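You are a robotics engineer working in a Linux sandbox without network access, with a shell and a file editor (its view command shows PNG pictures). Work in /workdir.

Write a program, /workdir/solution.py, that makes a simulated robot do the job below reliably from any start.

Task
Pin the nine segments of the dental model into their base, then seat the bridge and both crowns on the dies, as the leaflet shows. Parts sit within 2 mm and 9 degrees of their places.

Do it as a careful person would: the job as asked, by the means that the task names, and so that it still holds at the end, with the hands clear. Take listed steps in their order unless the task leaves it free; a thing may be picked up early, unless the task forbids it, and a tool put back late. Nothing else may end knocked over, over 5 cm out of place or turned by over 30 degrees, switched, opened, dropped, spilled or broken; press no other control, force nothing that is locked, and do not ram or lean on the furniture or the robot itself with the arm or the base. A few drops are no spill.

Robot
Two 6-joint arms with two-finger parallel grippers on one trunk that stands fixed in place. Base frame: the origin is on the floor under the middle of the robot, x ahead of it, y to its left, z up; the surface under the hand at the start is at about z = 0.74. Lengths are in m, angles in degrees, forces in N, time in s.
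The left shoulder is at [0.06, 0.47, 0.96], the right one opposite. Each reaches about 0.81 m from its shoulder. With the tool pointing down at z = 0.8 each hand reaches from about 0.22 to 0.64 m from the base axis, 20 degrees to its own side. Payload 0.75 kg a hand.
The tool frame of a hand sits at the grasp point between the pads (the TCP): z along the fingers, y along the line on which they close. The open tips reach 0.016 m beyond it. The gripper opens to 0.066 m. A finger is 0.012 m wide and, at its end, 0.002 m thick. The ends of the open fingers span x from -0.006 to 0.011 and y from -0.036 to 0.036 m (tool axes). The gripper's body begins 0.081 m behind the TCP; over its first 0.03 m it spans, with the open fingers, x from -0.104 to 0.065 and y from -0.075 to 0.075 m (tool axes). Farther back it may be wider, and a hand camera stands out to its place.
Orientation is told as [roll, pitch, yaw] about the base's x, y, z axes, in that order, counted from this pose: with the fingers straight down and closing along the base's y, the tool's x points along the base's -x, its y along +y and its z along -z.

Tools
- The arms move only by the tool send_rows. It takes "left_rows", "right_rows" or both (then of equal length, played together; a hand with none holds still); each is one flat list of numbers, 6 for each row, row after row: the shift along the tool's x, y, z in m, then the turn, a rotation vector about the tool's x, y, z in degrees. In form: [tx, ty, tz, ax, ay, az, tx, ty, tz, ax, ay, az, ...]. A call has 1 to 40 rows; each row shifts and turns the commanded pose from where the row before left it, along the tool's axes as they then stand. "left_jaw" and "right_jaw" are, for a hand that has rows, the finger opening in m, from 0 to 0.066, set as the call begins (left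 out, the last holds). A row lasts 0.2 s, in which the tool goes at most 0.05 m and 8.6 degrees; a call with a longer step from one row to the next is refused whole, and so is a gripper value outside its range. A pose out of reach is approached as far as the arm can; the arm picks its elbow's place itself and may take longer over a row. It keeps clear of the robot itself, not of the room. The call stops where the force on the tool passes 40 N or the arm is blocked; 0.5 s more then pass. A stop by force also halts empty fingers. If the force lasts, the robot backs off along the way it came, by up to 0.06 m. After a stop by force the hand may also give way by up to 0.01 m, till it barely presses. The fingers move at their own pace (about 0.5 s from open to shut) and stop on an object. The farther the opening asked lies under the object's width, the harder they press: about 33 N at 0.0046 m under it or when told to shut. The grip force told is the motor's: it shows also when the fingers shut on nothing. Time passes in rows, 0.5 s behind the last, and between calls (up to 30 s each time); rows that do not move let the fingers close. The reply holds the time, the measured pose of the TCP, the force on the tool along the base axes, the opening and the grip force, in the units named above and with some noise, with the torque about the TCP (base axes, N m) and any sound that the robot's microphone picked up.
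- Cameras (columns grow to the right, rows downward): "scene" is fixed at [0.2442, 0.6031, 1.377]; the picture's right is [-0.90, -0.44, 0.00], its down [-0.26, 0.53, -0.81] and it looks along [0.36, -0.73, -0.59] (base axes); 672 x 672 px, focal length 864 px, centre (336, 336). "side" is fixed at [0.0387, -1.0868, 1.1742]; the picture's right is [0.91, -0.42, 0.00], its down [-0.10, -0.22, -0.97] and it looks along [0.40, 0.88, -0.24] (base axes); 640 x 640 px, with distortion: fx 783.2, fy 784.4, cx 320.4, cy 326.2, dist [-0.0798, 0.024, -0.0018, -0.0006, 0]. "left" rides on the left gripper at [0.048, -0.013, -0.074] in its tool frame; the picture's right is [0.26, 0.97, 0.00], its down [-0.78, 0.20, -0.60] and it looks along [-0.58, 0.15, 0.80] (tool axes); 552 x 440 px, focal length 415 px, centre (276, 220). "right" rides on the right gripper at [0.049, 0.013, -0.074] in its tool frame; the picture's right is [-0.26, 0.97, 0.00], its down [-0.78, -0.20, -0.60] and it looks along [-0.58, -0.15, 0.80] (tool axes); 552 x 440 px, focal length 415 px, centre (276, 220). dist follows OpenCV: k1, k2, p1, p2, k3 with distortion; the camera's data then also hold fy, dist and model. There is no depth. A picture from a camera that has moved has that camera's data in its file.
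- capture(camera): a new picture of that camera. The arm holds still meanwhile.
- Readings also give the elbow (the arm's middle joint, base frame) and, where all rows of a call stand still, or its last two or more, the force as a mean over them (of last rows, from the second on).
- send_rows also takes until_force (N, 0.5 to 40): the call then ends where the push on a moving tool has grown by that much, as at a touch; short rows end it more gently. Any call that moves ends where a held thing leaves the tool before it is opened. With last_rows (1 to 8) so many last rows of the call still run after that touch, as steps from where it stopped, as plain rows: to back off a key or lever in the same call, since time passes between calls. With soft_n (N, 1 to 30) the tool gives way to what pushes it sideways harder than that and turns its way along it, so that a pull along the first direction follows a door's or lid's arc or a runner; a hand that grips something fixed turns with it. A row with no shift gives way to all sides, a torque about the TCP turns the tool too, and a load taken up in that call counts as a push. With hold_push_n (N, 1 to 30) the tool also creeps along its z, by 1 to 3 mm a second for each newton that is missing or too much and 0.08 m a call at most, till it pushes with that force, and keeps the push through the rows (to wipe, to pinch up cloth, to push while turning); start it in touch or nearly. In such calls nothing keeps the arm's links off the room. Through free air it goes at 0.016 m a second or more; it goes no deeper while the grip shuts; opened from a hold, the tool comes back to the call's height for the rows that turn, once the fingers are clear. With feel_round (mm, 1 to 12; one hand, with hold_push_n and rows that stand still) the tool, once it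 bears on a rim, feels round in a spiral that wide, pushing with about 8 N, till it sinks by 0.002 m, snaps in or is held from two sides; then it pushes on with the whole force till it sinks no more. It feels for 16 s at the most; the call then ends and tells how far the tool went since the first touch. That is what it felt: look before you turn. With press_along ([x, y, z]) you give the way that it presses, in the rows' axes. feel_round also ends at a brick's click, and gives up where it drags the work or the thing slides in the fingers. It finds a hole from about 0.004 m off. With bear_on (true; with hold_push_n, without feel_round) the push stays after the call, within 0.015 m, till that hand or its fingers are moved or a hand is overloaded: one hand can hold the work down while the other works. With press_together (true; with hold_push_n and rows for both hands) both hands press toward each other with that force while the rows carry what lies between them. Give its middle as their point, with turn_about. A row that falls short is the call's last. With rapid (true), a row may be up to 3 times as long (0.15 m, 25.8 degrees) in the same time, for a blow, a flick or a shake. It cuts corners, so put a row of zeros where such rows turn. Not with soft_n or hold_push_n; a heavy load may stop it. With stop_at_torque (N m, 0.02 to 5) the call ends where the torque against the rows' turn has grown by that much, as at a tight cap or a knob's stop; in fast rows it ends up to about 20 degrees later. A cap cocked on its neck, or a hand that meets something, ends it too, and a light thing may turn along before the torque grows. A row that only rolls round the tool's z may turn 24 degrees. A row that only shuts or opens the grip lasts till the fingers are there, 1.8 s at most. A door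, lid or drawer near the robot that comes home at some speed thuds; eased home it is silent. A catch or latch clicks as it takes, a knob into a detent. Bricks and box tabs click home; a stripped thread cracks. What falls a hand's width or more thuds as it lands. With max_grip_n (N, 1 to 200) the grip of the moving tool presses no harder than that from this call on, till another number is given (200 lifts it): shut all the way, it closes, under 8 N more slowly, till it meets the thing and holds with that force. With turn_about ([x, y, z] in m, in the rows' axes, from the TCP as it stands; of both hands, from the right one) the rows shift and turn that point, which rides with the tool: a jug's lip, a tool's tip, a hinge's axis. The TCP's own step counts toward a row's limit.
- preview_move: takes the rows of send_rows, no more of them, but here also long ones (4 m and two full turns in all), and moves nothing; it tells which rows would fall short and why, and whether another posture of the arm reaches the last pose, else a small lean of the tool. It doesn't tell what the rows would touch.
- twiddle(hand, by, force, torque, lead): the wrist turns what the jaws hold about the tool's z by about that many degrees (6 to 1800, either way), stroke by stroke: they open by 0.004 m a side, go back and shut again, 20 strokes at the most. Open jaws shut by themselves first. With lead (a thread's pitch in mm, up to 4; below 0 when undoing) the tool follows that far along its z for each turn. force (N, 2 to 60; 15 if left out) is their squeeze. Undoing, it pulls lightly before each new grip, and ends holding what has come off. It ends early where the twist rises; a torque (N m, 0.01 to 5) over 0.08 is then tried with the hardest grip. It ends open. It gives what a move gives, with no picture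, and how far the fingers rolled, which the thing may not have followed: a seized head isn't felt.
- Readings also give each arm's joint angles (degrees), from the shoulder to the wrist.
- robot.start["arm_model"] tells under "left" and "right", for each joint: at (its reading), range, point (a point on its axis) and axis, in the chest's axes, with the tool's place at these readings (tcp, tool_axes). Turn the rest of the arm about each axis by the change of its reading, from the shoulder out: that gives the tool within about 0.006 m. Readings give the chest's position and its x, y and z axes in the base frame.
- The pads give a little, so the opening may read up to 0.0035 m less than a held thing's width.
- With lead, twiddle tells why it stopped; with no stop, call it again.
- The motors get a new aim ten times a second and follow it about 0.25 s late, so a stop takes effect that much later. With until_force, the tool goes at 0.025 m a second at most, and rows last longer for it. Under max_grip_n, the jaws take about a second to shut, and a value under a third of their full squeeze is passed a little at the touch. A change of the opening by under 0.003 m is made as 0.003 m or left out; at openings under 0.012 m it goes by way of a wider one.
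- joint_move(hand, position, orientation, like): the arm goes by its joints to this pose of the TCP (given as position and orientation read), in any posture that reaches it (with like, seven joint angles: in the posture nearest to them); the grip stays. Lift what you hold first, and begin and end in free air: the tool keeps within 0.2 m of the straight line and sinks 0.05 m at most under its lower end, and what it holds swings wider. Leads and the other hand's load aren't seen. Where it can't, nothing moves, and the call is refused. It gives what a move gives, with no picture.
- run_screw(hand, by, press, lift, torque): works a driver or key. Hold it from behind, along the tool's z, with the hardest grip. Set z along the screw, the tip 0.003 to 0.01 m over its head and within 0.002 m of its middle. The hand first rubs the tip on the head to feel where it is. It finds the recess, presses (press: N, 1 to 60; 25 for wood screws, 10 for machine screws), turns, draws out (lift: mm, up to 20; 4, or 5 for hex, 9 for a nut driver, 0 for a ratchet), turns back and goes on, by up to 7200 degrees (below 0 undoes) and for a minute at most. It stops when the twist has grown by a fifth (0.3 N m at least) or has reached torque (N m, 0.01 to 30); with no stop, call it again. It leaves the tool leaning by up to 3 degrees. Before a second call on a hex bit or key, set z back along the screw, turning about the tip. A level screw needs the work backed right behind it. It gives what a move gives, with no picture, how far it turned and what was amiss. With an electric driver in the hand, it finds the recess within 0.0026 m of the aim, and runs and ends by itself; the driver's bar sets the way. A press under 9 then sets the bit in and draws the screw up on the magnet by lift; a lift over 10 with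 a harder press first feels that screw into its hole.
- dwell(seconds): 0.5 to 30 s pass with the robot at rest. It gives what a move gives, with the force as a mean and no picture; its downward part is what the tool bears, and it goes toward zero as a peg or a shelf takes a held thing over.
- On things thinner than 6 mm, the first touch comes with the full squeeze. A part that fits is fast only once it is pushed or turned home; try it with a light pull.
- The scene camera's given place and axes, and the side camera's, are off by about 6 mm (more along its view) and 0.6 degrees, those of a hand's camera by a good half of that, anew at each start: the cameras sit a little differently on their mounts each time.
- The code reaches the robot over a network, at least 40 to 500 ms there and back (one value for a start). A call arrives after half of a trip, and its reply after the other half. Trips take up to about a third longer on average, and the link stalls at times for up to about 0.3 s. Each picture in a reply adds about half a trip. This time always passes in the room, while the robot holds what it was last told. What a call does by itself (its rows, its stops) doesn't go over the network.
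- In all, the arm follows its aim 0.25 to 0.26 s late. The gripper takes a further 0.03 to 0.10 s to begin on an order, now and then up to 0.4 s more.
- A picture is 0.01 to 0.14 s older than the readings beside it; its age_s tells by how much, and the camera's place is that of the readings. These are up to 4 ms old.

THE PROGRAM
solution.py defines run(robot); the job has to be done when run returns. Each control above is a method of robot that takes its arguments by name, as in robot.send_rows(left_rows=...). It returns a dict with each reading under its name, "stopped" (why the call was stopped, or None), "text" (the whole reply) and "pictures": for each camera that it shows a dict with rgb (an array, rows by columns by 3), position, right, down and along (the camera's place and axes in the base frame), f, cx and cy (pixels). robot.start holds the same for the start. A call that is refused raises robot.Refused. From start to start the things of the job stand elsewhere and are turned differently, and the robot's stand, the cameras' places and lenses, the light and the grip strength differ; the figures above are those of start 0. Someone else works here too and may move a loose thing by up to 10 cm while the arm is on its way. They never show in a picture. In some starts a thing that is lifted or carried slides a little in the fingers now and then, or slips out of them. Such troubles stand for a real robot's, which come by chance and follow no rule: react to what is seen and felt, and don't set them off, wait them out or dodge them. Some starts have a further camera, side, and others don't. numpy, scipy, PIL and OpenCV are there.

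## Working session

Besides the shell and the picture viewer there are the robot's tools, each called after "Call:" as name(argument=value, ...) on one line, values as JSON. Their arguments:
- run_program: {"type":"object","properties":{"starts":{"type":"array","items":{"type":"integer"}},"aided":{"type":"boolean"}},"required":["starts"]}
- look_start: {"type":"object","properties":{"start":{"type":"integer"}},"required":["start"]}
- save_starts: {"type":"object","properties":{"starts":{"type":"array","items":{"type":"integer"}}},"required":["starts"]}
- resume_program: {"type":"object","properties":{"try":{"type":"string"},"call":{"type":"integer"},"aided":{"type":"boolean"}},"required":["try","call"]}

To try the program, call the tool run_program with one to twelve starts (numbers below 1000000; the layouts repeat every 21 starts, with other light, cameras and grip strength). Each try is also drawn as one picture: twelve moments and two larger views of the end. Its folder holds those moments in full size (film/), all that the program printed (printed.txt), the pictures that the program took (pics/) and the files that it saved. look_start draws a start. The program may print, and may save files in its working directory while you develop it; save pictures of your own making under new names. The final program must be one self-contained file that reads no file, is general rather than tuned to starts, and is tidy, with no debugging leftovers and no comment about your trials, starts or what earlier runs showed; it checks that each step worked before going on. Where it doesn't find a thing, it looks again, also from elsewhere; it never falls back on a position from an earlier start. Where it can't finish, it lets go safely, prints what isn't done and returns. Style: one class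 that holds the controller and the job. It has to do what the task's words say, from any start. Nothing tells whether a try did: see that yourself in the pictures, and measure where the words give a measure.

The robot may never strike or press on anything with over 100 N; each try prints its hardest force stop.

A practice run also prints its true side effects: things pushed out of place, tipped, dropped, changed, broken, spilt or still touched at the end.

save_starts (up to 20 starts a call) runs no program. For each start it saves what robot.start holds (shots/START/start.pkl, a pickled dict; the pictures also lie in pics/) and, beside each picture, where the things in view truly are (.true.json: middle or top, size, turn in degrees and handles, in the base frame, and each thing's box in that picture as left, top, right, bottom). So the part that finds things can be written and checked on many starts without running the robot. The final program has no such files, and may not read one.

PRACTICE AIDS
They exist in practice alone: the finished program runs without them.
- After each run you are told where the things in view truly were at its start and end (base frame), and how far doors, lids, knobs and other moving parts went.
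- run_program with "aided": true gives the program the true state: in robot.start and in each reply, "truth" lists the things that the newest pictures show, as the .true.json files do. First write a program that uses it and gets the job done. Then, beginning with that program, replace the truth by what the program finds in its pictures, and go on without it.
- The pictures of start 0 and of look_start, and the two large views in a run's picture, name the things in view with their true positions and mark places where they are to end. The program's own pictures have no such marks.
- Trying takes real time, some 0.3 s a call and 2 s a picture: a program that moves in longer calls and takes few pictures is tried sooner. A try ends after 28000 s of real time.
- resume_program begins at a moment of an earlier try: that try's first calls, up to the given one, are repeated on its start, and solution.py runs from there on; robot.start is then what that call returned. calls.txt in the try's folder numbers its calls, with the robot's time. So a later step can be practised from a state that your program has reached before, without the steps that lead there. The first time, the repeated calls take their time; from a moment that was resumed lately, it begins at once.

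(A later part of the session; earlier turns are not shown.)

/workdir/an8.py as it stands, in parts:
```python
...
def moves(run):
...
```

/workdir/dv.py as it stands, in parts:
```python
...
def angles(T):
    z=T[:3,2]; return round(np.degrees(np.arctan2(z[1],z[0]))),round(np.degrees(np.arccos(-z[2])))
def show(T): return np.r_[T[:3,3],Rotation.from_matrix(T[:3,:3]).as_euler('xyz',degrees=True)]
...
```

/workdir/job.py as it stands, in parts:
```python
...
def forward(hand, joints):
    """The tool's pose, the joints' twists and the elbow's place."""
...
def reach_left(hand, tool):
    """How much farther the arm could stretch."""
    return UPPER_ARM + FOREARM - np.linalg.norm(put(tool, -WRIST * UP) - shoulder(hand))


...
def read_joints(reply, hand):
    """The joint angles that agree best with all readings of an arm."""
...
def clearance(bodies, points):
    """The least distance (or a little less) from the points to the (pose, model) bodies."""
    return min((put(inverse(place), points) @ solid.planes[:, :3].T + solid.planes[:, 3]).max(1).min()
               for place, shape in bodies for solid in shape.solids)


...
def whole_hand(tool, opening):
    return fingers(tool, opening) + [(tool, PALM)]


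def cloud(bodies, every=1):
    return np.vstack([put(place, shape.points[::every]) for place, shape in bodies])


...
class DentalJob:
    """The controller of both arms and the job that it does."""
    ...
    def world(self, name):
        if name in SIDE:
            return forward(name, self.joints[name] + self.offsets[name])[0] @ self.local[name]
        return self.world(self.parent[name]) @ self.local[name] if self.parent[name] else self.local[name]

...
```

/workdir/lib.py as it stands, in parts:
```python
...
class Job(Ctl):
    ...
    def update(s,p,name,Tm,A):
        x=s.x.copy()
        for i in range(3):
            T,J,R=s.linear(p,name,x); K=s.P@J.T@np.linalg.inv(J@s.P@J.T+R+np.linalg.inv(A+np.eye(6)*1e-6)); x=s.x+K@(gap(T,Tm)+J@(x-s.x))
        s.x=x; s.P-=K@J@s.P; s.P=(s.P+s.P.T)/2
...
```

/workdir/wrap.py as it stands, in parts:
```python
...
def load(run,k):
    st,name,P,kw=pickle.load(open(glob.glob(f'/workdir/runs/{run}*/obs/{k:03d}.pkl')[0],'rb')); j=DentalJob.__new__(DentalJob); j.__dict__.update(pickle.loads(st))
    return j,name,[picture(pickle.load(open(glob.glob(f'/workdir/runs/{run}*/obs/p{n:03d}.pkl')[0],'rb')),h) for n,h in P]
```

```bash
cd /workdir && cat wrap.py dv.py v.py refit.py fitp.py tplan.py an9.py
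```

```text
"""dev wrapper: logs, dumps of every observe, checkpoints"""
import traceback,shutil
from dv import *
class Proxy:
    def __init__(s,robot): s.r=robot; s.n=0; s.start=robot.start; s.Refused=robot.Refused; s.log=[]
    def __getattr__(s,k):
        def call(**kw):
            s.n+=1; r=getattr(s.r,k)(**kw); s.log.append((s.n,k,kw,{a:b for a,b in r.items() if a not in('pictures',)}))
            odd={a:b for a,b in r.items() if b and not(a in('text','t','pictures','truth') or a.startswith(('left','right','chest')))}
            if odd: print('  !!',s.n,k,str(odd)[:200])
            return r
        return call
def state(j): return pickle.dumps({k:({a:b for a,b in v.items() if a not in('pictures','arm_model','truth')} if k=='reply' else v) for k,v in j.__dict__.items() if k!='robot'})
class Dev(DentalJob):
    quiet=False
    def capture(s,hand):
        p=super().capture(hand); p.n=s.robot.n; p.all_marks=[]; os.makedirs('obs',exist_ok=True)
        pickle.dump(dict(rgb=p.image.astype(np.uint8),f=p.focal,cx=p.centre[0]+.5,cy=p.centre[1]+.5),open('obs/p%03d.pkl'%p.n,'wb')); return p
    def observe(s,name,*P,**kw):
        os.makedirs('obs',exist_ok=True); s.k=getattr(s,'k',0)+1; st=state(s); t=time.process_time()
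        cam=P[0].camera; A=inverse(s.world(cam))@s.world(name); r=super().observe(name,*P,**kw); e=gap(A,inverse(s.world(cam))@s.world(name))
        pickle.dump((st,name,[(p.n,p.hand) for p in P],kw),open('obs/%03d.pkl'%s.k,'wb'))
        for p in P:
            if hasattr(p,'marks'): p.all_marks.append(p.marks); del p.marks
            p.all_marks=p.all_marks[-2:]; cv2.imwrite('obs/d%03d.jpg'%p.n,draw(p),[1,85])
        print('  o%d c%s %s %s%.2f/%d'%(s.k,'+'.join(str(p.n)+p.hand[0] for p in P),name.split()[0],'' if r else 'FAIL ',*s.share),e[:3].round(1),np.degrees(e[3:]).round(1),'%.1fs'%(time.process_time()-t),file=s.out,flush=True)
        return r
    def checkpoint(s,tag):
        open('ck_%s.pkl'%tag,'wb').write(state(s)); print('==',tag,'call',s.robot.n,'t',s.reply['t'])
    def take(s,name,*a,**kw):
        s.checkpoint(name.split()[0]); return super().take(name,*a,**kw)
    @property
    def out(s): return sys.stdout
def go(robot,cls=Dev,resume=None,main=None):
    R=Proxy(robot); shutil.copy('/workdir/job.py','job_used.py')
    if resume:
        j=cls.__new__(cls); j.__dict__.update(pickle.load(open(resume[0],'rb'))); j.robot=R; R.n=resume[1]
    else: j=cls(R)
    real=sys.stdout; sys.stdout=open('full.txt','w',1)
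    try: (main or cls.run)(j)
    except Exception: traceback.print_exc(file=sys.stdout)
    sys.stdout=real; pickle.dump(R.log,open('calls.pkl','wb')); open('ck_end.pkl','wb').write(state(j))
    print(''.join(open('full.txt').readlines()[-3:])[-400:])
def load(run,k):
    st,name,P,kw=pickle.load(open(glob.glob(f'/workdir/runs/{run}*/obs/{k:03d}.pkl')[0],'rb')); j=DentalJob.__new__(DentalJob); j.__dict__.update(pickle.loads(st))
    return j,name,[picture(pickle.load(open(glob.glob(f'/workdir/runs/{run}*/obs/p{n:03d}.pkl')[0],'rb')),h) for n,h in P]
import pickle,json,glob,time,sys,os
from job import *
np.set_printoptions(precision=2,suppress=True,linewidth=200)
def truth(L): return {(('left stand' if t['centre'][1]>0 else 'right stand') if t['name']=='die stand' else 'tile' if t['name']=='mixing tile' else t['name']):t for t in L}
def things(n):
    t={}
    for f in glob.glob(f'/workdir/shots/{n}/pics/*.true.json'): t.update(truth(json.load(open(f))['things']))
    return t
def offline(n=0): return DentalJob(SimpleNamespace(start=pickle.load(open(f'/workdir/shots/{n}/start.pkl','rb'))))
def furnish(j,t):
    j.assume('base',None,at(540,-30,783.7),spread(1,1))
    for k in ('left stand','right stand','tile'): j.assume(k,None,at(t[k]['centre'][0]*1e3,t[k]['centre'][1]*1e3,SUPPORTS[k].top,t[k]['yaw']),spread(1,1))
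    for k,p in PARTS.items(): j.assume(k,p.support,p.slot,spread(.2,.5))
def angles(T):
    z=T[:3,2]; return round(np.degrees(np.arctan2(z[1],z[0]))),round(np.degrees(np.arccos(-z[2])))
def show(T): return np.r_[T[:3,3],Rotation.from_matrix(T[:3,:3]).as_euler('xyz',degrees=True)]
def draw(p,k=2):
    im=cv2.resize(p.image[...,::-1].astype(np.uint8),None,fx=k,fy=k,interpolation=cv2.INTER_CUBIC)
    for o,m,f in getattr(p,'all_marks',[]) or ([p.marks] if hasattr(p,'marks') else []):
        for (u,v),ok in zip(o.pixels,(f>10)&(np.abs(m)<1)): cv2.circle(im,(int(((u+.5)*k-.5)*8),int(((v+.5)*k-.5)*8)),5,(0,255,0) if ok else (0,0,255),-1,cv2.LINE_AA,3)
    return im
def picture(shot,hand): return SimpleNamespace(hand=hand,camera=hand+' camera',image=shot['rgb'].astype(np.float32),focal=shot['f'],centre=np.array([shot['cx'],shot['cy']])-.5,size=np.array(shot['rgb'].shape[1::-1]))
"""v.py run scale half n1 n2 ... : crops of observed pictures round their marks (r prefix = raw)"""
import sys,glob,pickle,cv2,numpy as np
from sheet import sheet
run,sc,half=sys.argv[1],float(sys.argv[2]),int(sys.argv[3]); d=glob.glob(f'/workdir/runs/{run}*')[0]; ims=[]; cols=4
A=[a for a in sys.argv[4:] if not a.startswith('c')]; cols=int(([a[1:] for a in sys.argv[4:] if a.startswith('c')] or [4])[0])
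for a in A:
    n=int(a.lstrip('r')); raw=cv2.resize(pickle.load(open(f'{d}/obs/p{n:03d}.pkl','rb'))['rgb'][...,::-1],None,fx=2,fy=2,interpolation=cv2.INTER_CUBIC); im=cv2.imread(f'{d}/obs/d{n:03d}.jpg')
    if im is None: im=raw
    try: c=np.load(f'{d}/obs/c{n:03d}.npy')*2
    except Exception: c=np.array([552,290])
    x,y=np.clip(c.astype(int),2*half,[1104-2*half,880-2*half]); ims.append((raw if a[0]=='r' else im)[y-2*half:y+2*half,x-2*half:x+2*half])
sheet(ims,'/workdir/tmp/a.png',cols,sc/2,labels=A)
"""bundle-adjust model parameters: views = [(job,picture)], build(x)->model, frame name"""
from dv import *
import job
def refit(views,name,build,x0,sd,free,reaches=(4,3,2,2,1.5,1.5),bias=.3):
    x=np.array(x0,float); sd=np.array(sd,float); n=len(x)
    for reach in reaches:
        M=build(x); SHAPES[name]=M; A=np.diag(1/sd**2); b=(x0-x)/sd**2; store=[]; G=[]
        C=np.vstack([s.corners for s in M.solids]); own=np.concatenate([[i]*len(s.corners) for i,s in enumerate(M.solids)])
        dC=np.array([(np.vstack([s.corners for s in build(x+d*1e-3,True)])-C)/1e-3 for d in np.eye(n)])
        # each edge sample = mix of two corners
        mix=np.zeros((len(M.points),len(C)))
        for i,(p,r,o) in enumerate(zip(M.points,M.runs,M.owners)):
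            idx=np.flatnonzero(own==o); u=unit(r); t=(C[idx]-p)@u; on=np.linalg.norm(C[idx]-p-t[:,None]*u,axis=1)<1e-5; a,c=idx[on&(t<0)][0],idx[on&(t>0)][0]; ta,tc=(C[a]-p)@u,(C[c]-p)@u; mix[i,a]=tc/(tc-ta); mix[i,c]=-ta/(tc-ta)
        from scipy.spatial import cKDTree; tree=cKDTree(M.points)
        for j,p in views:
            o=j.outline(p,[name]); W=j.world(name); m,f=find_edges(p,o.pixels,o.normals,o.tints,reach); p.marks=o,m,f
            w=o.weights*(f>10)/(1+(m/(.3*reach+.1))**2)**2/.25; i=tree.query(put(inverse(W),o.points))[1]
            Js=np.einsum('nk,pnk->np',o.slopes[:,:3]@W[:3,:3],np.einsum('nc,pck->pnk',mix[i],dC)); Jp=np.c_[o.slopes@adjoint(W),np.ones(len(m))]
            B=Jp.T@(Jp*w[:,None])+np.diag(np.r_[1/np.diag(free),1/bias**2]); K=np.linalg.solve(B,(Jp*w[:,None]).T); R=(Js*w[:,None]).T-(Js*w[:,None]).T@Jp@K
            A+=R@Js; b+=R@m; store.append((K,Js,m)); G.append(o.weights@((f>10)&(abs(m)<1))/o.weights.sum())
        d=np.linalg.solve(A,b); x+=d
        for (j,p),(K,Js,m) in zip(views,store): j.local[name]=j.local[name]@step((K@(m-Js@d))[:6])
        print(reach,'good %.3f'%np.mean(G),'min %.2f'%min(G))
    return x,np.sqrt(np.diag(np.linalg.inv(A)))
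def pieces(P,quick): return [SimpleNamespace(corners=c) for c,_ in P] if quick else model(P)
from refit import *
from wrap import load
import copy
def old_views():
    a=sys.argv; sys.argv=['x']; from vis0 import caps; sys.argv=a
    C=[c for c in caps('runs/009_start5') if 0.76<c['tag'][0][2]<0.78]; cams=pickle.load(open('tmp/parts.pkl','rb'))[1]; out=[]
    for c,(R,t) in zip(C,cams):
        h=c['hand']; j=offline(5); st=h+' stand'; j.assume(st,None,j.world(h+' camera')@inverse(pose(R,t)),spread(.3,.3))
        for k,p in PARTS.items():
            if p.support==st: j.assume(k,st,p.slot,spread(.2,.5))
        out.append((j,picture(c,h)))
    return out
def new_views(name,runs):
    out=[]
    for run in runs:
        d=glob.glob(f'runs/{run}*')[0]
        for line in open(d+'/full.txt'):
            w=line.split()
            if len(w)>3 and w[0][0]=='o' and w[0][1:].isdigit() and 'FAIL' not in line and float(w[3].split('/')[0])>.68 and w[2] in(name.split()[0],PARTS[name].support.split()[0]):
                j,n,P=load(run,int(w[0][1:]))
                if n==name or j.parent.get(name)==n:
                    if np.linalg.norm(gap(j.world(P[0].camera),j.world(name))[:3])<170 and j.observe(n,*P): out.append((j,P[0]))
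    return out
def params(S):
    P={'w0':(6.78,.5),'h1':(10.17,2),'w2':(4.69,1),'h2':(14.14,2)}
    for i,s in enumerate(S['stations']):
        end=i in(0,len(S['stations'])-1); P.update({f'sx{i}':(s[0],.3 if end else .02),f'sy{i}':(s[1],.02 if end and len(S['stations'])<4 else .2),f'sa{i}':(s[2],.03)})
    for i,t in enumerate(S.get('teeth',())): P.update({f't{i}{n}':(v,.05 if n=='r' else .4) for n,v in zip('xyabhr',t)})
    if 'teeth' in S:
        for i,(z,r) in enumerate(TOOTH): P.update({f'z{i}':(z,.001 if i in(0,4) else .05),f'r{i}':(r,.001 if i==2 else .05)})
    if 'die' in S:
        x,y,s,c=S['die']; P.update(dx=(x,.3),dy=(y,.3),c0=(.8*c,1),c1=(c,1),cz=(15.06,1),cov=(1,.1),s0=(s,.5),s1=(s-.46,.5),sz=(19.8,1),sov=(1,.1))
    for i,(p,r,z,t) in enumerate(zip(S['pins'],(1.25,.85),(-7,-6),(-10.5,-9))): P.update({f'p{i}x':(p[0],.1),f'p{i}y':(p[1],.1),f'p{i}r':(r,.3),f'p{i}z':(z,2),f'p{i}t':(t,2),f'p{i}s':(.3,.2)})
    return P
def builder(name,S,names):
    def build(x,quick=False):
        p=dict(zip(names,x)); G=np.array([(-p['w0'],0),(p['w0'],0),(-p['w0'],p['h1']),(p['w0'],p['h1']),(-p['w2'],p['h2']),(p['w2'],p['h2'])])
        sec=[np.c_[x+G[:,0]*np.sin(a),y+G[:,0]*np.cos(a),G[:,1]] for x,y,a in [(p[f'sx{i}'],p[f'sy{i}'],p[f'sa{i}']) for i in range(len(S['stations']))]]
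        L=[(np.vstack(s),'tan') for s in zip(sec,sec[1:])]+[(rings(p[f'p{i}x'],p[f'p{i}y'],((0,p[f'p{i}r']),(p[f'p{i}z'],p[f'p{i}r']),(p[f'p{i}t'],p[f'p{i}s']))),'tan') for i in(0,1)]
        for i in range(len(S.get('teeth',()))):
            x,y,a,b,h,r=[p[f't{i}{n}'] for n in 'xyabhr']; L.append((rings(x,y,[(p['h2']+p[f'z{k}']*h,p[f'r{k}']*a) for k in range(5)],b/a,r),'tan'))
        if 'die' in S: L+=[(rings(p['dx'],p['dy'],((p['h2'],p['c0']),(p['cz'],p['c1'])),p['cov'],corners=12),'tan'),(rings(p['dx'],p['dy'],((p['cz'],p['s0']),(p['sz'],p['s1'])),p['sov'],corners=16),name.split()[0])]
        return pieces(L,quick)
    return build
if __name__=='__main__':
    OLD=old_views(); ims=[]
    for name in SEGMENTS:
        if name.split()[0] not in sys.argv[2:]: continue
        V=[(copy.deepcopy(j),p) for j,p in OLD if name in j.local and len(j.outline(p,[name]).points)>40]; N=new_views(name,sys.argv[1].split(',')); N=[(j,p) for j,p in N if len(j.outline(p,[name]).points)>40]
        P=params(SEGMENTS[name]); sys.stdout=open('/dev/null','w'); x,e=refit(V+N,name,builder(name,SEGMENTS[name],list(P)),np.array([v[0] for v in P.values()]),[v[1] for v in P.values()],spread(.4,1),reaches=(6,5,4,3,2,2,1.5),bias=.2); sys.stdout=sys.__stdout__
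        print(name,len(V),len(N),'good %.2f'%np.mean([p.marks[0].weights@((p.marks[2]>10)&(abs(p.marks[1])<1))/p.marks[0].weights.sum() for j,p in V+N]),' '.join('%s=%.2f'%kv for kv in zip(P,x)))
        for j,p in (N[-1:]+V[3:4]+V[8:9])[:2]:
            c=np.clip((p.marks[0].pixels.mean(0)*4).astype(int),220,[1988,1540]); ims.append(draw(p,4)[c[1]-220:c[1]+220,c[0]-220:c[0]+220])
    from sheet import sheet; sheet(ims,'tmp/a.png',5,.9)
from dv import *
R={k:[] for k in PARTS}; t0=time.time()
for n in map(int,sys.argv[1:]) if sys.argv[1:] else range(21):
    j=offline(n); furnish(j,things(n))
    for k,p in PARTS.items():
        try:
            g=j.plan_grip(k); S=j.world('base')@p.seat; a,t=angles(g.grip); hold=put(g.grip,NIB)
            s='%d/%d x%.0f r%.1f s%.0f m%.0f'%(a%360,t,hold[0],g.release,g.skew,min(reach_left(p.hand,x@g.grip) for x in (S,j.world(k))))
            w=j.plan_watch(k,S@g.grip); h=OTHER[p.hand]; e=put(w@j.local[h+' camera'],(0,0,0))-S[:3,3]; s+=' w%d/%d/%.0f'%(*angles(w),np.linalg.norm(e))
        except RuntimeError as e: s='FAIL '+str(e)[:20]
        R[k].append(s); j.assume(k,'base',p.seat,spread(.1,.1))
for k,v in R.items(): print(k,'|',' | '.join(v))
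print(time.time()-t0)
from an8 import *
def loads(h,q):
    T,J,e=forward(h,q); out=[]
    for p,first in ((e,2),(put(T,(0,0,-WRIST)),4),(put(T,(0,0,-100)),6),(put(T,(-30,0,-100)),6)):
        v=-(adjoint(at(*-p))@J)[2]; v[first:]=0; out.append(v/500)
    out[3]=out[3]-out[2]
    return np.array(out)
if __name__=='__main__':
  M=[m for r in sys.argv[1:] for m in moves(r) if m.k!='z' and m.c is not None]
  for h in SIDE:
    E=np.full((len(M),6),np.nan)
    for j in range(6):
        I=[i for i,m in enumerate(M) if m.h==h and abs(m.q-m.q0)[j]>np.radians(.2) and np.sign(m.q-m.q0)[j]==np.sign(m.c-m.c0)[j]]
        X=np.array([np.r_[loads(h,M[i].q)[:,j]*[1,1,1,j>2],np.sign(M[i].q-M[i].q0)[j]*np.array([1,abs(loads(h,M[i].q)[:3,j].sum())])] for i in I]); y=np.degrees([(M[i].c-M[i].q)[j] for i in I]); w=np.ones(len(y))
        for _ in range(5): b=np.linalg.solve(X.T@(X*w[:,None])+1e-3*np.eye(6),X.T@(w*y)); r=y-X@b; w=1/(1+(r/.3)**2)
        isj=np.array([M[i].k=='j' for i in I]); E[I,j]=r
        print(h,j,len(I),b,'res jm %.2f rows %.2f'%(np.median(abs(r[isj]))*1.48,np.median(abs(r[~isj]))*1.48))
    ok=np.isfinite(E).all(1)
    for kind in 'jr':
        V=np.array([adjoint(inverse(forward(h,m.q)[0]))@forward(h,m.q)[1]@np.radians(e) for m,e,o in zip(M,E,ok) if o and m.k==kind]); print(kind,len(V),np.median(abs(V),0)*1.48*[1,1,1,57,57,57])
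```

```bash
cd /workdir && sed -n 652,718p job.py; cat an8.py; ls runs; ls runs/021*; 
```

```text
            gain = self.covariance @ rows.T @ np.linalg.inv(rows @ self.covariance @ rows.T + 5 ** 2 * np.eye(4))
            self.covariance -= gain @ rows @ self.covariance
            share = self.observe(name, picture, least=.6)
            fits.append((share, self.snapshot()))
            if share > .8:
                break
        share, state = max(fits, key=lambda fit: fit[0])
        self.restore(state if share else before)
        return share > 0

    # ---------------------------------------------------------------------------------------------- moving

    def note(self, reply):
        """Takes in new readings. The tool's error that the joint offsets don't explain fades as the arm moves."""
        self.reply = reply
        for hand in SIDE:
            joints = read_joints(reply, hand)
            keep = np.exp(-max(np.abs(joints - self.joints[hand]).sum() - .006, 0) / 3)
            self.joints[hand] = joints
            self.local[hand] = step(keep * gap(np.eye(4), self.local[hand]))
            self.covariance[SLOT[hand]] *= keep
            self.covariance[:, SLOT[hand]] *= keep
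            self.loosen(hand, (1 - keep ** 2) * SWAY)

    def joints_for(self, hand, tool):
        """The readings at which the tool truly has this pose."""
        joints = solve_arm(hand, tool @ inverse(self.local[hand]))
        if joints is None:
            raise RuntimeError(f'a pose is out of the {hand} arm\'s reach')
        return joints - self.offsets[hand]

    def lead(self, hand, goal, start):
        """The command that drags the joints from start to goal against their weight and friction, and their ways."""
        ways = np.sign(goal - start) * (np.abs(goal - start) > np.radians([.03, .03, .05, .08, .08, .1]))
        command = goal + self.friction[hand][:, 0] + ways * self.friction[hand][:, 1]
        command[2] = max(command[2], np.radians(14))
        return command, ways

    def learn_friction(self, hand, start, ways, noise):
        """Notes how far each joint stayed behind its command."""
        moves = self.joints[hand] - start
        trails = solve_arm(hand, self.command[hand]) - self.joints[hand]
        for joint, (estimate, doubt) in enumerate(zip(self.friction[hand], self.friction_doubt[hand])):
            doubt[0, 0] += (.01 * np.abs(moves[1:5]).max()) ** 2 + np.radians(.015) ** 2
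            way = ways[joint]
            if way * moves[joint] > np.radians(.1) or way * (trails[joint] - estimate[0]) > estimate[1]:
                row = np.array([1, way])
                gain = doubt @ row / (row @ doubt @ row + np.radians(noise * (.5, .8, 1.3, 1.8, 1.8, 1.4)[joint]) ** 2)
                estimate += gain * (trails[joint] - row @ estimate)
                doubt -= np.outer(gain, row @ doubt)

    def command_joints(self, hand, joints):
        tool = forward(hand, joints)[0]
        position = (tool[:3, 3] / 1e3).round(4).tolist()
        orientation = Rotation.from_matrix(tool[:3, :3] @ DOWN).as_euler('xyz', degrees=True).round(1).tolist()
        self.note(self.robot.joint_move(hand=hand, position=position, orientation=orientation,
                                        like=np.insert(np.degrees(joints), 2, 0).tolist()))
        self.command[hand] = tool_from(position, orientation)

    def move(self, hand, tool):
        """A short move by the joints, which ends more exactly than rows do."""
        start = self.joints[hand]
        command, ways = self.lead(hand, self.joints_for(hand, tool), start)
        self.command_joints(hand, command)
        self.learn_friction(hand, start, ways, .1)

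    def stroke(self, hand, tool, back):
from dv import *
def moves(run):
    L=pickle.load(open(glob.glob(f'runs/{run}*/calls.pkl')[0],'rb')); out=[]; prev=None; cmd={}
    for n,k,kw,r in L:
        if k=='joint_move':
            h=kw['hand']; T=tool_from(kw['position'],kw['orientation']); c=solve_arm(h,T)
            if prev is not None and h in cmd: out.append(SimpleNamespace(n=n,k='j',h=h,q0=read_joints(prev,h),c0=solve_arm(h,cmd[h]),c=c,q=read_joints(r,h),dt=r['t']-prev['t'],r=r))
            cmd[h]=T
        if k=='send_rows':
            h='left' if 'left_rows' in kw else 'right'; T=cmd[h]; R=np.reshape(kw[h+'_rows'],(-1,6))
            for v in R: T=T@step(np.r_[v[:3]*1e3,np.radians(v[3:])])
            out.append(SimpleNamespace(n=n,k='r' if R.any() else 'z',h=h,q0=read_joints(prev,h),c0=solve_arm(h,cmd[h]),c=solve_arm(h,T),q=read_joints(r,h),dt=r['t']-prev['t'],r=r)); cmd[h]=T
        if 'left_position' in r: prev=r
    return out
if __name__=='__main__':
    D=np.degrees; np.set_printoptions(formatter={'float':'{:5.2f}'.format})
    for m in moves(sys.argv[1]):
        if int(sys.argv[2])<=m.n<=int(sys.argv[3]): print(m.n,m.k,m.h[0],'%.1f'%m.dt,'c-q0',D(m.c-m.q0),'c-q',D(m.c-m.q),'dz %.1f'%(forward(m.h,m.q)[0]-forward(m.h,m.q0)[0])[2,3])
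003_start0
004_start2
005_start0
006_start0
007_start0
008_start0
009_start5
010_start0
011_start0
012_start0
013_start0
014_start0
015_start0
015_start2
015_start5
016_start0
017_start0
018_start0
019_start0
020_start5
021_start5
calls.pkl
calls.txt
ck_bare.pkl
ck_blue.pkl
ck_canine.pkl
ck_end.pkl
ck_front.pkl
ck_green.pkl
ck_premolar.pkl
ck_purple.pkl
ck_red.pkl
film
film.png
full.txt
job_used.py
obs
pics
printed.txt
solution.py
```

```bash
cd /workdir && time python3 fitp.py 021 front canine premolar back
```

```text
front teeth segment 26 13 good 0.92 w0=6.75 h1=10.03 w2=4.37 h2=14.88 sx0=-14.94 sy0=6.69 sa0=1.04 sx1=-10.67 sy1=1.08 sa1=0.68 sx2=-5.56 sy2=-2.04 sa2=0.34 sx3=-0.00 sy3=-3.05 sa3=-0.00 sx4=5.44 sy4=-2.12 sa4=-0.30 sx5=10.88 sy5=0.38 sa5=-0.62 sx6=16.37 sy6=4.78 sa6=-0.75 t0x=-13.19 t0y=4.42 t0a=3.25 t0b=2.63 t0h=7.71 t0r=0.95 t1x=-7.78 t1y=-0.61 t1a=4.25 t1b=2.73 t1h=8.39 t1r=0.55 t2x=0.30 t2y=-2.68 t2a=4.38 t2b=2.70 t2h=8.36 t2r=-0.03 t3x=7.52 t3y=-0.97 t3a=3.31 t3b=2.63 t3h=7.74 t3r=-0.41 t4x=13.54 t4y=2.68 t4a=3.88 t4b=3.47 t4h=8.35 t4r=-0.67 z0=-0.00 r0=0.84 z1=0.29 r1=1.01 z2=0.66 r2=1.00 z3=0.97 r3=0.76 z4=1.00 r4=0.57 p0x=-12.45 p0y=3.72 p0r=1.22 p0z=-7.32 p0t=-11.29 p0s=0.33 p1x=13.25 p1y=2.42 p1r=0.85 p1z=-6.00 p1t=-9.00 p1s=0.30
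canine segment 23 18 good 0.94 w0=6.77 h1=10.11 w2=4.59 h2=14.87 sx0=-3.50 sy0=0.00 sa0=0.09 sx1=3.51 sy1=-0.00 sa1=-0.11 t0x=-0.06 t0y=-0.01 t0a=3.92 t0b=3.73 t0h=8.40 t0r=0.01 z0=-0.00 r0=0.95 z1=0.35 r1=0.99 z2=0.63 r2=1.00 z3=0.97 r3=0.73 z4=1.00 r4=0.60 p0x=0.01 p0y=-3.54 p0r=1.17 p0z=-7.44 p0t=-10.71 p0s=0.45 p1x=-0.02 p1y=3.54 p1r=0.89 p1z=-6.89 p1t=-7.93 p1s=0.33
premolar segment 19 11 good 0.92 w0=6.78 h1=10.13 w2=4.54 h2=14.74 sx0=-6.65 sy0=-0.00 sa0=0.11 sx1=-0.01 sy1=-0.61 sa1=0.04 sx2=8.08 sy2=0.00 sa2=-0.14 t0x=-3.31 t0y=-0.22 t0a=3.86 t0b=4.62 t0h=7.50 t0r=0.00 t1x=4.39 t1y=-0.26 t1a=3.94 t1b=4.62 t1h=7.70 t1r=-0.06 z0=-0.00 r0=0.83 z1=0.30 r1=1.02 z2=0.59 r2=1.00 z3=0.96 r3=0.73 z4=1.00 r4=0.56 p0x=-3.51 p0y=-0.13 p0r=1.28 p0z=-7.24 p0t=-11.28 p0s=0.39 p1x=3.46 p1y=-0.04 p1r=0.80 p1z=-5.24 p1t=-8.88 p1s=0.31
back molar segment 26 6 good 0.94 w0=6.78 h1=10.27 w2=4.70 h2=15.05 sx0=-7.67 sy0=0.00 sa0=0.08 sx1=-0.00 sy1=-0.33 sa1=0.01 sx2=7.96 sy2=0.00 sa2=-0.08 t0x=-2.26 t0y=-0.12 t0a=5.50 t0b=5.41 t0h=7.03 t0r=0.04 z0=-0.00 r0=0.91 z1=0.33 r1=1.03 z2=0.60 r2=1.00 z3=0.96 r3=0.74 z4=1.00 r4=0.58 p0x=-3.81 p0y=0.03 p0r=1.25 p0z=-7.00 p0t=-10.50 p0s=0.30 p1x=3.96 p1y=0.03 p1r=0.85 p1z=-6.00 p1t=-9.00 p1s=0.30
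real	0m50.099s
user	1m19.421s
sys	0m1.394s
```

```bash
cd /workdir && python3 an9.py 020 021; grep -n "==\|at seat\|SEATED\|grip miss\|width" runs/021_start5/full.txt | head -60
```

```text
left 0 42 [0.   0.   0.   0.   0.23 0.  ] res jm 0.08 rows 0.26
left 1 66 [-1.04 -0.55 -0.22  0.    0.05  0.3 ] res jm 0.10 rows 0.17
left 2 61 [ 0.   -2.42  1.38  0.    0.52 -0.18] res jm 0.16 rows 0.32
left 3 80 [ 0.   -0.   -3.01  0.71  0.12  1.22] res jm 0.25 rows 0.40
left 4 79 [ 0.    0.   -0.56 -3.43  0.07  1.02] res jm 0.22 rows 0.14
left 5 81 [ 0.    0.    0.    2.27  0.22 -0.  ] res jm 0.31 rows 0.49
j 6 [0.87 0.36 0.49 0.22 0.07 0.16]
r 21 [3.03 2.52 2.38 0.27 0.42 0.33]
right 0 49 [0.   0.   0.   0.   0.24 0.  ] res jm 0.11 rows 0.25
right 1 70 [-0.27  0.09 -1.21  0.    0.1   0.29] res jm 0.08 rows 0.16
right 2 74 [ 0.   -1.25  0.46  0.    0.29  0.14] res jm 0.17 rows 0.64
right 3 80 [ 0.   -0.   -2.9   1.27  0.09  0.2 ] res jm 0.18 rows 0.18
right 4 84 [ 0.    0.   -0.41 -6.1   0.1   1.13] res jm 0.21 rows 0.34
right 5 81 [ 0.    0.    0.   -7.55  0.32 -0.  ] res jm 0.24 rows 0.21
j 12 [0.76 1.77 0.53 0.29 0.18 0.23]
r 27 [1.79 3.47 2.28 0.35 0.26 0.23]
15:== front call 26 t 38.0
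19:   grip miss [-1.19 -1.15 -0.68]
21:   grip miss [-0.32 -0.94 -0.16]
23:   grip miss [-0.14  0.71 -0.5 ]
25:   grip miss [-0.29 -0.4   0.05]
26:   width 5.4 7.057439287964842
31:   at seat [-2.61 -4.67 23.73] [-0.04  0.93  0.22]
35:   at seat [-2.46 -2.23 10.21] [-1.55  2.8  -0.45]
39:   at seat [-0.58 -0.03 12.46] [-0.75  1.8   0.21]
43:   at seat [-1.29 -0.85 10.78] [-0.96  0.59  0.28]
47:   at seat [-0.24  0.26 12.7 ] [-0.63  1.38  1.23]
51:   at seat [ 0.57 -0.09  5.16] [-1.77  2.66  0.8 ]
55:   SEATED front teeth segment 0.7215511429006145 [ 0.23 -0.36 -0.11] [-0.86  0.11 -0.24]
56:== canine call 72 t 94.4
60:   grip miss [-0.21 -1.1  -0.38]
62:   grip miss [0.73 0.24 0.56]
64:   grip miss [ 0.14 -0.46 -0.6 ]
66:   grip miss [ 0.33  0.28 -0.07]
67:   width 4.8999999999999995 7.464307347895842
72:   at seat [-2.67 -2.82 24.99] [-2.    0.36 -0.7 ]
76:   at seat [-1.35 -0.91 11.54] [-0.52  0.2  -0.32]
80:   at seat [-0.67 -0.79 11.36] [-0.56  0.3  -0.28]
84:   at seat [-0.41  0.19 14.42] [ 0.78  0.37 -0.02]
88:   at seat [-0.82  2.39 15.36] [ 2.02  0.38 -0.19]
92:   SEATED canine segment 0.0 [0. 0. 0.] [0. 0. 0.]
93:== purple call 115 t 151.9
97:   grip miss [-1.59 -1.18 -2.35]
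99:   grip miss [ 0.29 -0.05 -0.4 ]
100:   width 2.2 3.783540772933167
105:   at seat [ 2.19 -1.53 28.55] [-0.56  1.24 -1.53]
109:   at seat [ 1.46 -0.79 12.61] [-0.04  0.2  -0.43]
113:   at seat [ 0.85  0.55 15.47] [ 0.22 -0.08 -0.27]
117:   at seat [-0.07  0.58 13.02] [-0.2  -0.14  0.23]
121:   at seat [ 0.54  2.02 10.35] [ 0.2  -0.44  0.35]
125:   SEATED purple die 0.0 [0. 0. 0.] [0. 0. 0.]
126:== premolar call 151 t 201.9
130:   grip miss [-0.04  0.99  0.34]
132:   grip miss [0.49 0.06 0.02]
133:   width 7.2 8.89038152982039
138:   at seat [ 1.11 -0.42 26.88] [-0.94 -1.68  0.35]
142:   at seat [ 0.95  0.45 10.23] [ 0.03 -0.61 -0.28]
146:   at seat [ 0.53  0.7  12.18] [ 0.39 -0.32 -0.21]
150:   at seat [ 0.14  0.26 12.51] [0.14 1.17 0.59]
154:   at seat [-2.92 -0.62 10.21] [-0.59  2.5   2.05]
158:   SEATED premolar segment 0.0 [0. 0. 0.] [0. 0. 0.]
159:== bare call 187 t 248.8
163:   grip miss [-0.24  1.15  0.84]
165:   grip miss [-1.45  0.23 -0.58]
167:   grip miss [-0.17  0.17  0.26]
168:   width 12.7 13.486338672464612
173:   at seat [ 1.46 -2.62 26.63] [-0.76 -1.26  0.21]
177:   at seat [ 0.12 -1.09 10.56] [-0.44 -0.14 -0.29]
181:   at seat [-0.34 -0.3  11.33] [-0.33 -0.31 -0.2 ]
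185:   at seat [ 0.58 -0.38 12.06] [0.21 0.26 0.01]
189:   at seat [-1.07 -0.69  2.52] [-0.46 -0.05  0.12]
193:   SEATED bare ridge segment 0.8523022257409152 [-0.18 -0.06 -0.79] [-0.2   1.27  1.19]
194:== blue call 226 t 300.1
198:   grip miss [-0.61  0.06 -0.68]
200:   grip miss [ 0.5   0.11 -0.23]
201:   width 5.2 6.678726132770108
```

```bash
cd /workdir && tail -25 runs/021_start5/full.txt | cut -c1-200; tail -4 runs/021_start5/calls.txt | cut -c1-400; python3 - <<'E'
from an8 import *
for m in moves('021')[-6:]: print(m.n,m.k,m.h,np.degrees(m.c),np.degrees(m.q),reach_left(m.h,forward(m.h,m.c)[0]))
M=[m for m in moves('021') if m.k=='j']; print(sorted(round(reach_left(m.h,forward(m.h,m.c)[0]),1) for m in M)[:12]); print(sorted(round(np.degrees(m.c[4]),1) for m in M)[:12])
import pickle; L=pickle.load(open('runs/021_start5/calls.pkl','rb')); print(L[-1][3]['text'][:1500]); print(pickle.load(open('shots/5/start.pkl','rb'))['arm_model']['left'])
E
```

```text
    try: (main or cls.run)(j)
         ~~~~~~~~~~~~~~~~~^^^
  File "/workdir/job.py", line 978, in run
    self.set_down(name, self.take(name))
    ~~~~~~~~~~~~~^^^^^^^^^^^^^^^^^^^^^^^
  File "/workdir/job.py", line 944, in set_down
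    self.stroke(hand, self.tool_over_seat(name, hover, .4), self.tool_over_seat(name, hover + 10, 1.5))
    ~~~~~~~~~~~^^^^^^^^^^^^^^^^^^^^^^^^^^^^^^^^^^^^^^^^^^^^^^^^^^^^^^^^^^^^^^^^^^^^^^^^^^^^^^^^^^^^^^^^
  File "/workdir/job.py", line 724, in stroke
    self.command_joints(hand, self.lead(hand, goal + away, self.joints[hand])[0])
    ~~~~~~~~~~~~~~~~~~~^^^^^^^^^^^^^^^^^^^^^^^^^^^^^^^^^^^^^^^^^^^^^^^^^^^^^^^^^^
  File "/workdir/job.py", line 707, in command_joints
    self.note(self.robot.joint_move(hand=hand, position=position, orientation=orientation,
              ~~~~~~~~~~~~~~~~~~~~~^^^^^^^^^^^^^^^^^^^^^^^^^^^^^^^^^^^^^^^^^^^^^^^^^^^^^^^
                                    like=np.insert(np.degrees(joints), 2, 0).tolist()))
                                    ^^^^^^^^^^^^^^^^^^^^^^^^^^^^^^^^^^^^^^^^^^^^^^^^^^
  File "/workdir/wrap.py", line 8, in call
    s.n+=1; r=getattr(s.r,k)(**kw); s.log.append((s.n,k,kw,{a:b for a,b in r.items() if a not in('pictures',)}))
              ~~~~~~~~~~~~~~^^^^^^
           ~~~~~~~~~~~~^^
Refused: it found no way there; nothing moved
338 446.2 s send_rows
339 451.8 s send_rows
340 452.1 s capture
341 452.5 s capture
332 j left [ 53.96  60.23  40.68 -26.82  95.41 131.09] [ 53.68  62.58  41.71 -26.88  95.1  131.33] 19.797725103271887
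333 j left [ 53.25  62.33  41.82 -27.87  93.9  132.21] [ 53.56  62.76  42.15 -27.58  93.84 132.13] 21.34986343487492
335 z left [ 53.25  62.33  41.82 -27.87  93.9  132.21] [ 53.43  63.34  41.73 -27.66  94.27 131.99] 21.34986343487492
336 r left [ 53.39  59.08  39.96 -28.22  97.9  130.13] [ 53.4   61.18  41.14 -27.64  97.47 130.31] 18.83773647097496
338 r right [ 31.68  39.62  69.78  23.85  52.43 -63.  ] [ 31.83  40.08  70.8   23.43  52.48 -62.66] 77.18174776237277
339 r left [45.93 56.   45.26 -7.59 43.86  2.19] [46.02 56.6  45.65 -7.63 44.16  2.27] 26.404076381627306
[np.float64(19.5), np.float64(19.8), np.float64(19.9), np.float64(19.9), np.float64(21.0), np.float64(21.3), np.float64(21.3), np.float64(21.3), np.float64(21.4), np.float64(24.6), np.float64(25.2), np.float64(29.6)]
[np.float64(18.2), np.float64(18.4), np.float64(18.6), np.float64(18.6), np.float64(18.8), np.float64(19.2), np.float64(19.3), np.float64(19.4), np.float64(19.4), np.float64(19.7), np.float64(20.5), np.float64(20.7)]
taken
{'at': [54.78, 30.31, 0.0, 64.78, 0.13, 86.24, 54.45], 'range': [[-175.0, 175.0], [-104.0, 70.0], [0.0, 0.0], [2.0, 178.0], [-175.0, 175.0], [-105.0, 126.0], [-175.0, 175.0]], 'point': [[0.06, 0.47, -0.048], [0.06, 0.47, 0.0], [0.06, 0.47, 0.0], [0.177, 0.3043, 0.2289], [0.2919, 0.1416, 0.2112], [0.3493, 0.0602, 0.2023], [0.3477, 0.062, 0.0976]], 'axis': [[0.0, 0.0, -1.0], [0.8169, 0.5767, 0.0], [0.0, 0.0, 0.0], [0.8169, 0.5767, 0.0], [-0.5745, 0.8137, 0.0888], [0.8168, 0.5769, -0.0023], [0.0154, -0.0177, 0.9997]], 'slides': [False, False, False, False, False, False, False], 'tcp': [0.3463, 0.0637, 0.0026], 'tool_axes': [[-0.9999, 0.0047, 0.0146], [0.005, 0.9998, 0.0176], [-0.0146, 0.0177, -0.9997]]}
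```

```bash
cd /workdir && python3 - <<'E'
from an8 import *
import pickle
j=DentalJob.__new__(DentalJob); j.__dict__.update(pickle.load(open('runs/021_start5/ck_end.pkl','rb')))
for h in SIDE: print(h,show(j.world(h)),angles(j.world(h)),np.degrees(j.joints[h]))
L=pickle.load(open('runs/021_start5/calls.pkl','rb'))
def seg(h,q):
    T,_,e=forward(h,q); return T,e
out=[]
for n,k,kw,r in L:
    if k=='joint_move' and n>30 or n==339:
        T={h:forward(h,read_joints(r,h))[0] for h in SIDE}
        c=clearance(whole_hand(T['left'],20),cloud(whole_hand(T['right'],66),3))
        if c<70: out.append((n,round(c)))
print(out)
E
ls runs/021_start5/film
```

```text
left [556.04   3.69 844.73 177.5   31.73 135.43] (-40, 32) [46.02 56.6  45.65 -7.63 44.16  2.27]
right [ 526.12 -105.99  870.4  -179.74   29.8   -99.5 ] (80, 30) [ 31.82  40.22  70.56  23.47  52.61 -62.66]
[(50, -2), (51, 1), (54, -2), (55, 0), (58, -1), (59, 2), (62, 4), (63, 3), (66, 9), (96, 18), (97, 18), (100, 20), (101, 18), (104, 20), (105, 18), (108, 17), (133, 30), (134, 25), (137, 25), (138, 26), (141, 26), (142, 27), (145, 28), (169, 44), (170, 45), (173, 42), (174, 44), (177, 42), (178, 44), (181, 46), (208, 26), (209, 28), (212, 29), (213, 29), (216, 28), (217, 30), (220, 28), (244, 43), (245, 47), (248, 45), (249, 45), (252, 42), (253, 48), (256, 42), (257, 44), (260, 40), (261, 49), (264, 56), (292, 13), (293, 18), (296, 18), (297, 17), (300, 19), (301, 19), (304, 18), (305, 19), (308, 19), (309, 19), (312, 20), (327, 69), (330, 70), (339, 3)]
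00_0s.png
01_25s.png
02_51s.png
03_77s.png
04_100s.png
05_127s.png
06_152s.png
07_192s.png
08_242s.png
09_308s.png
10_381s.png
11_454s.png
```

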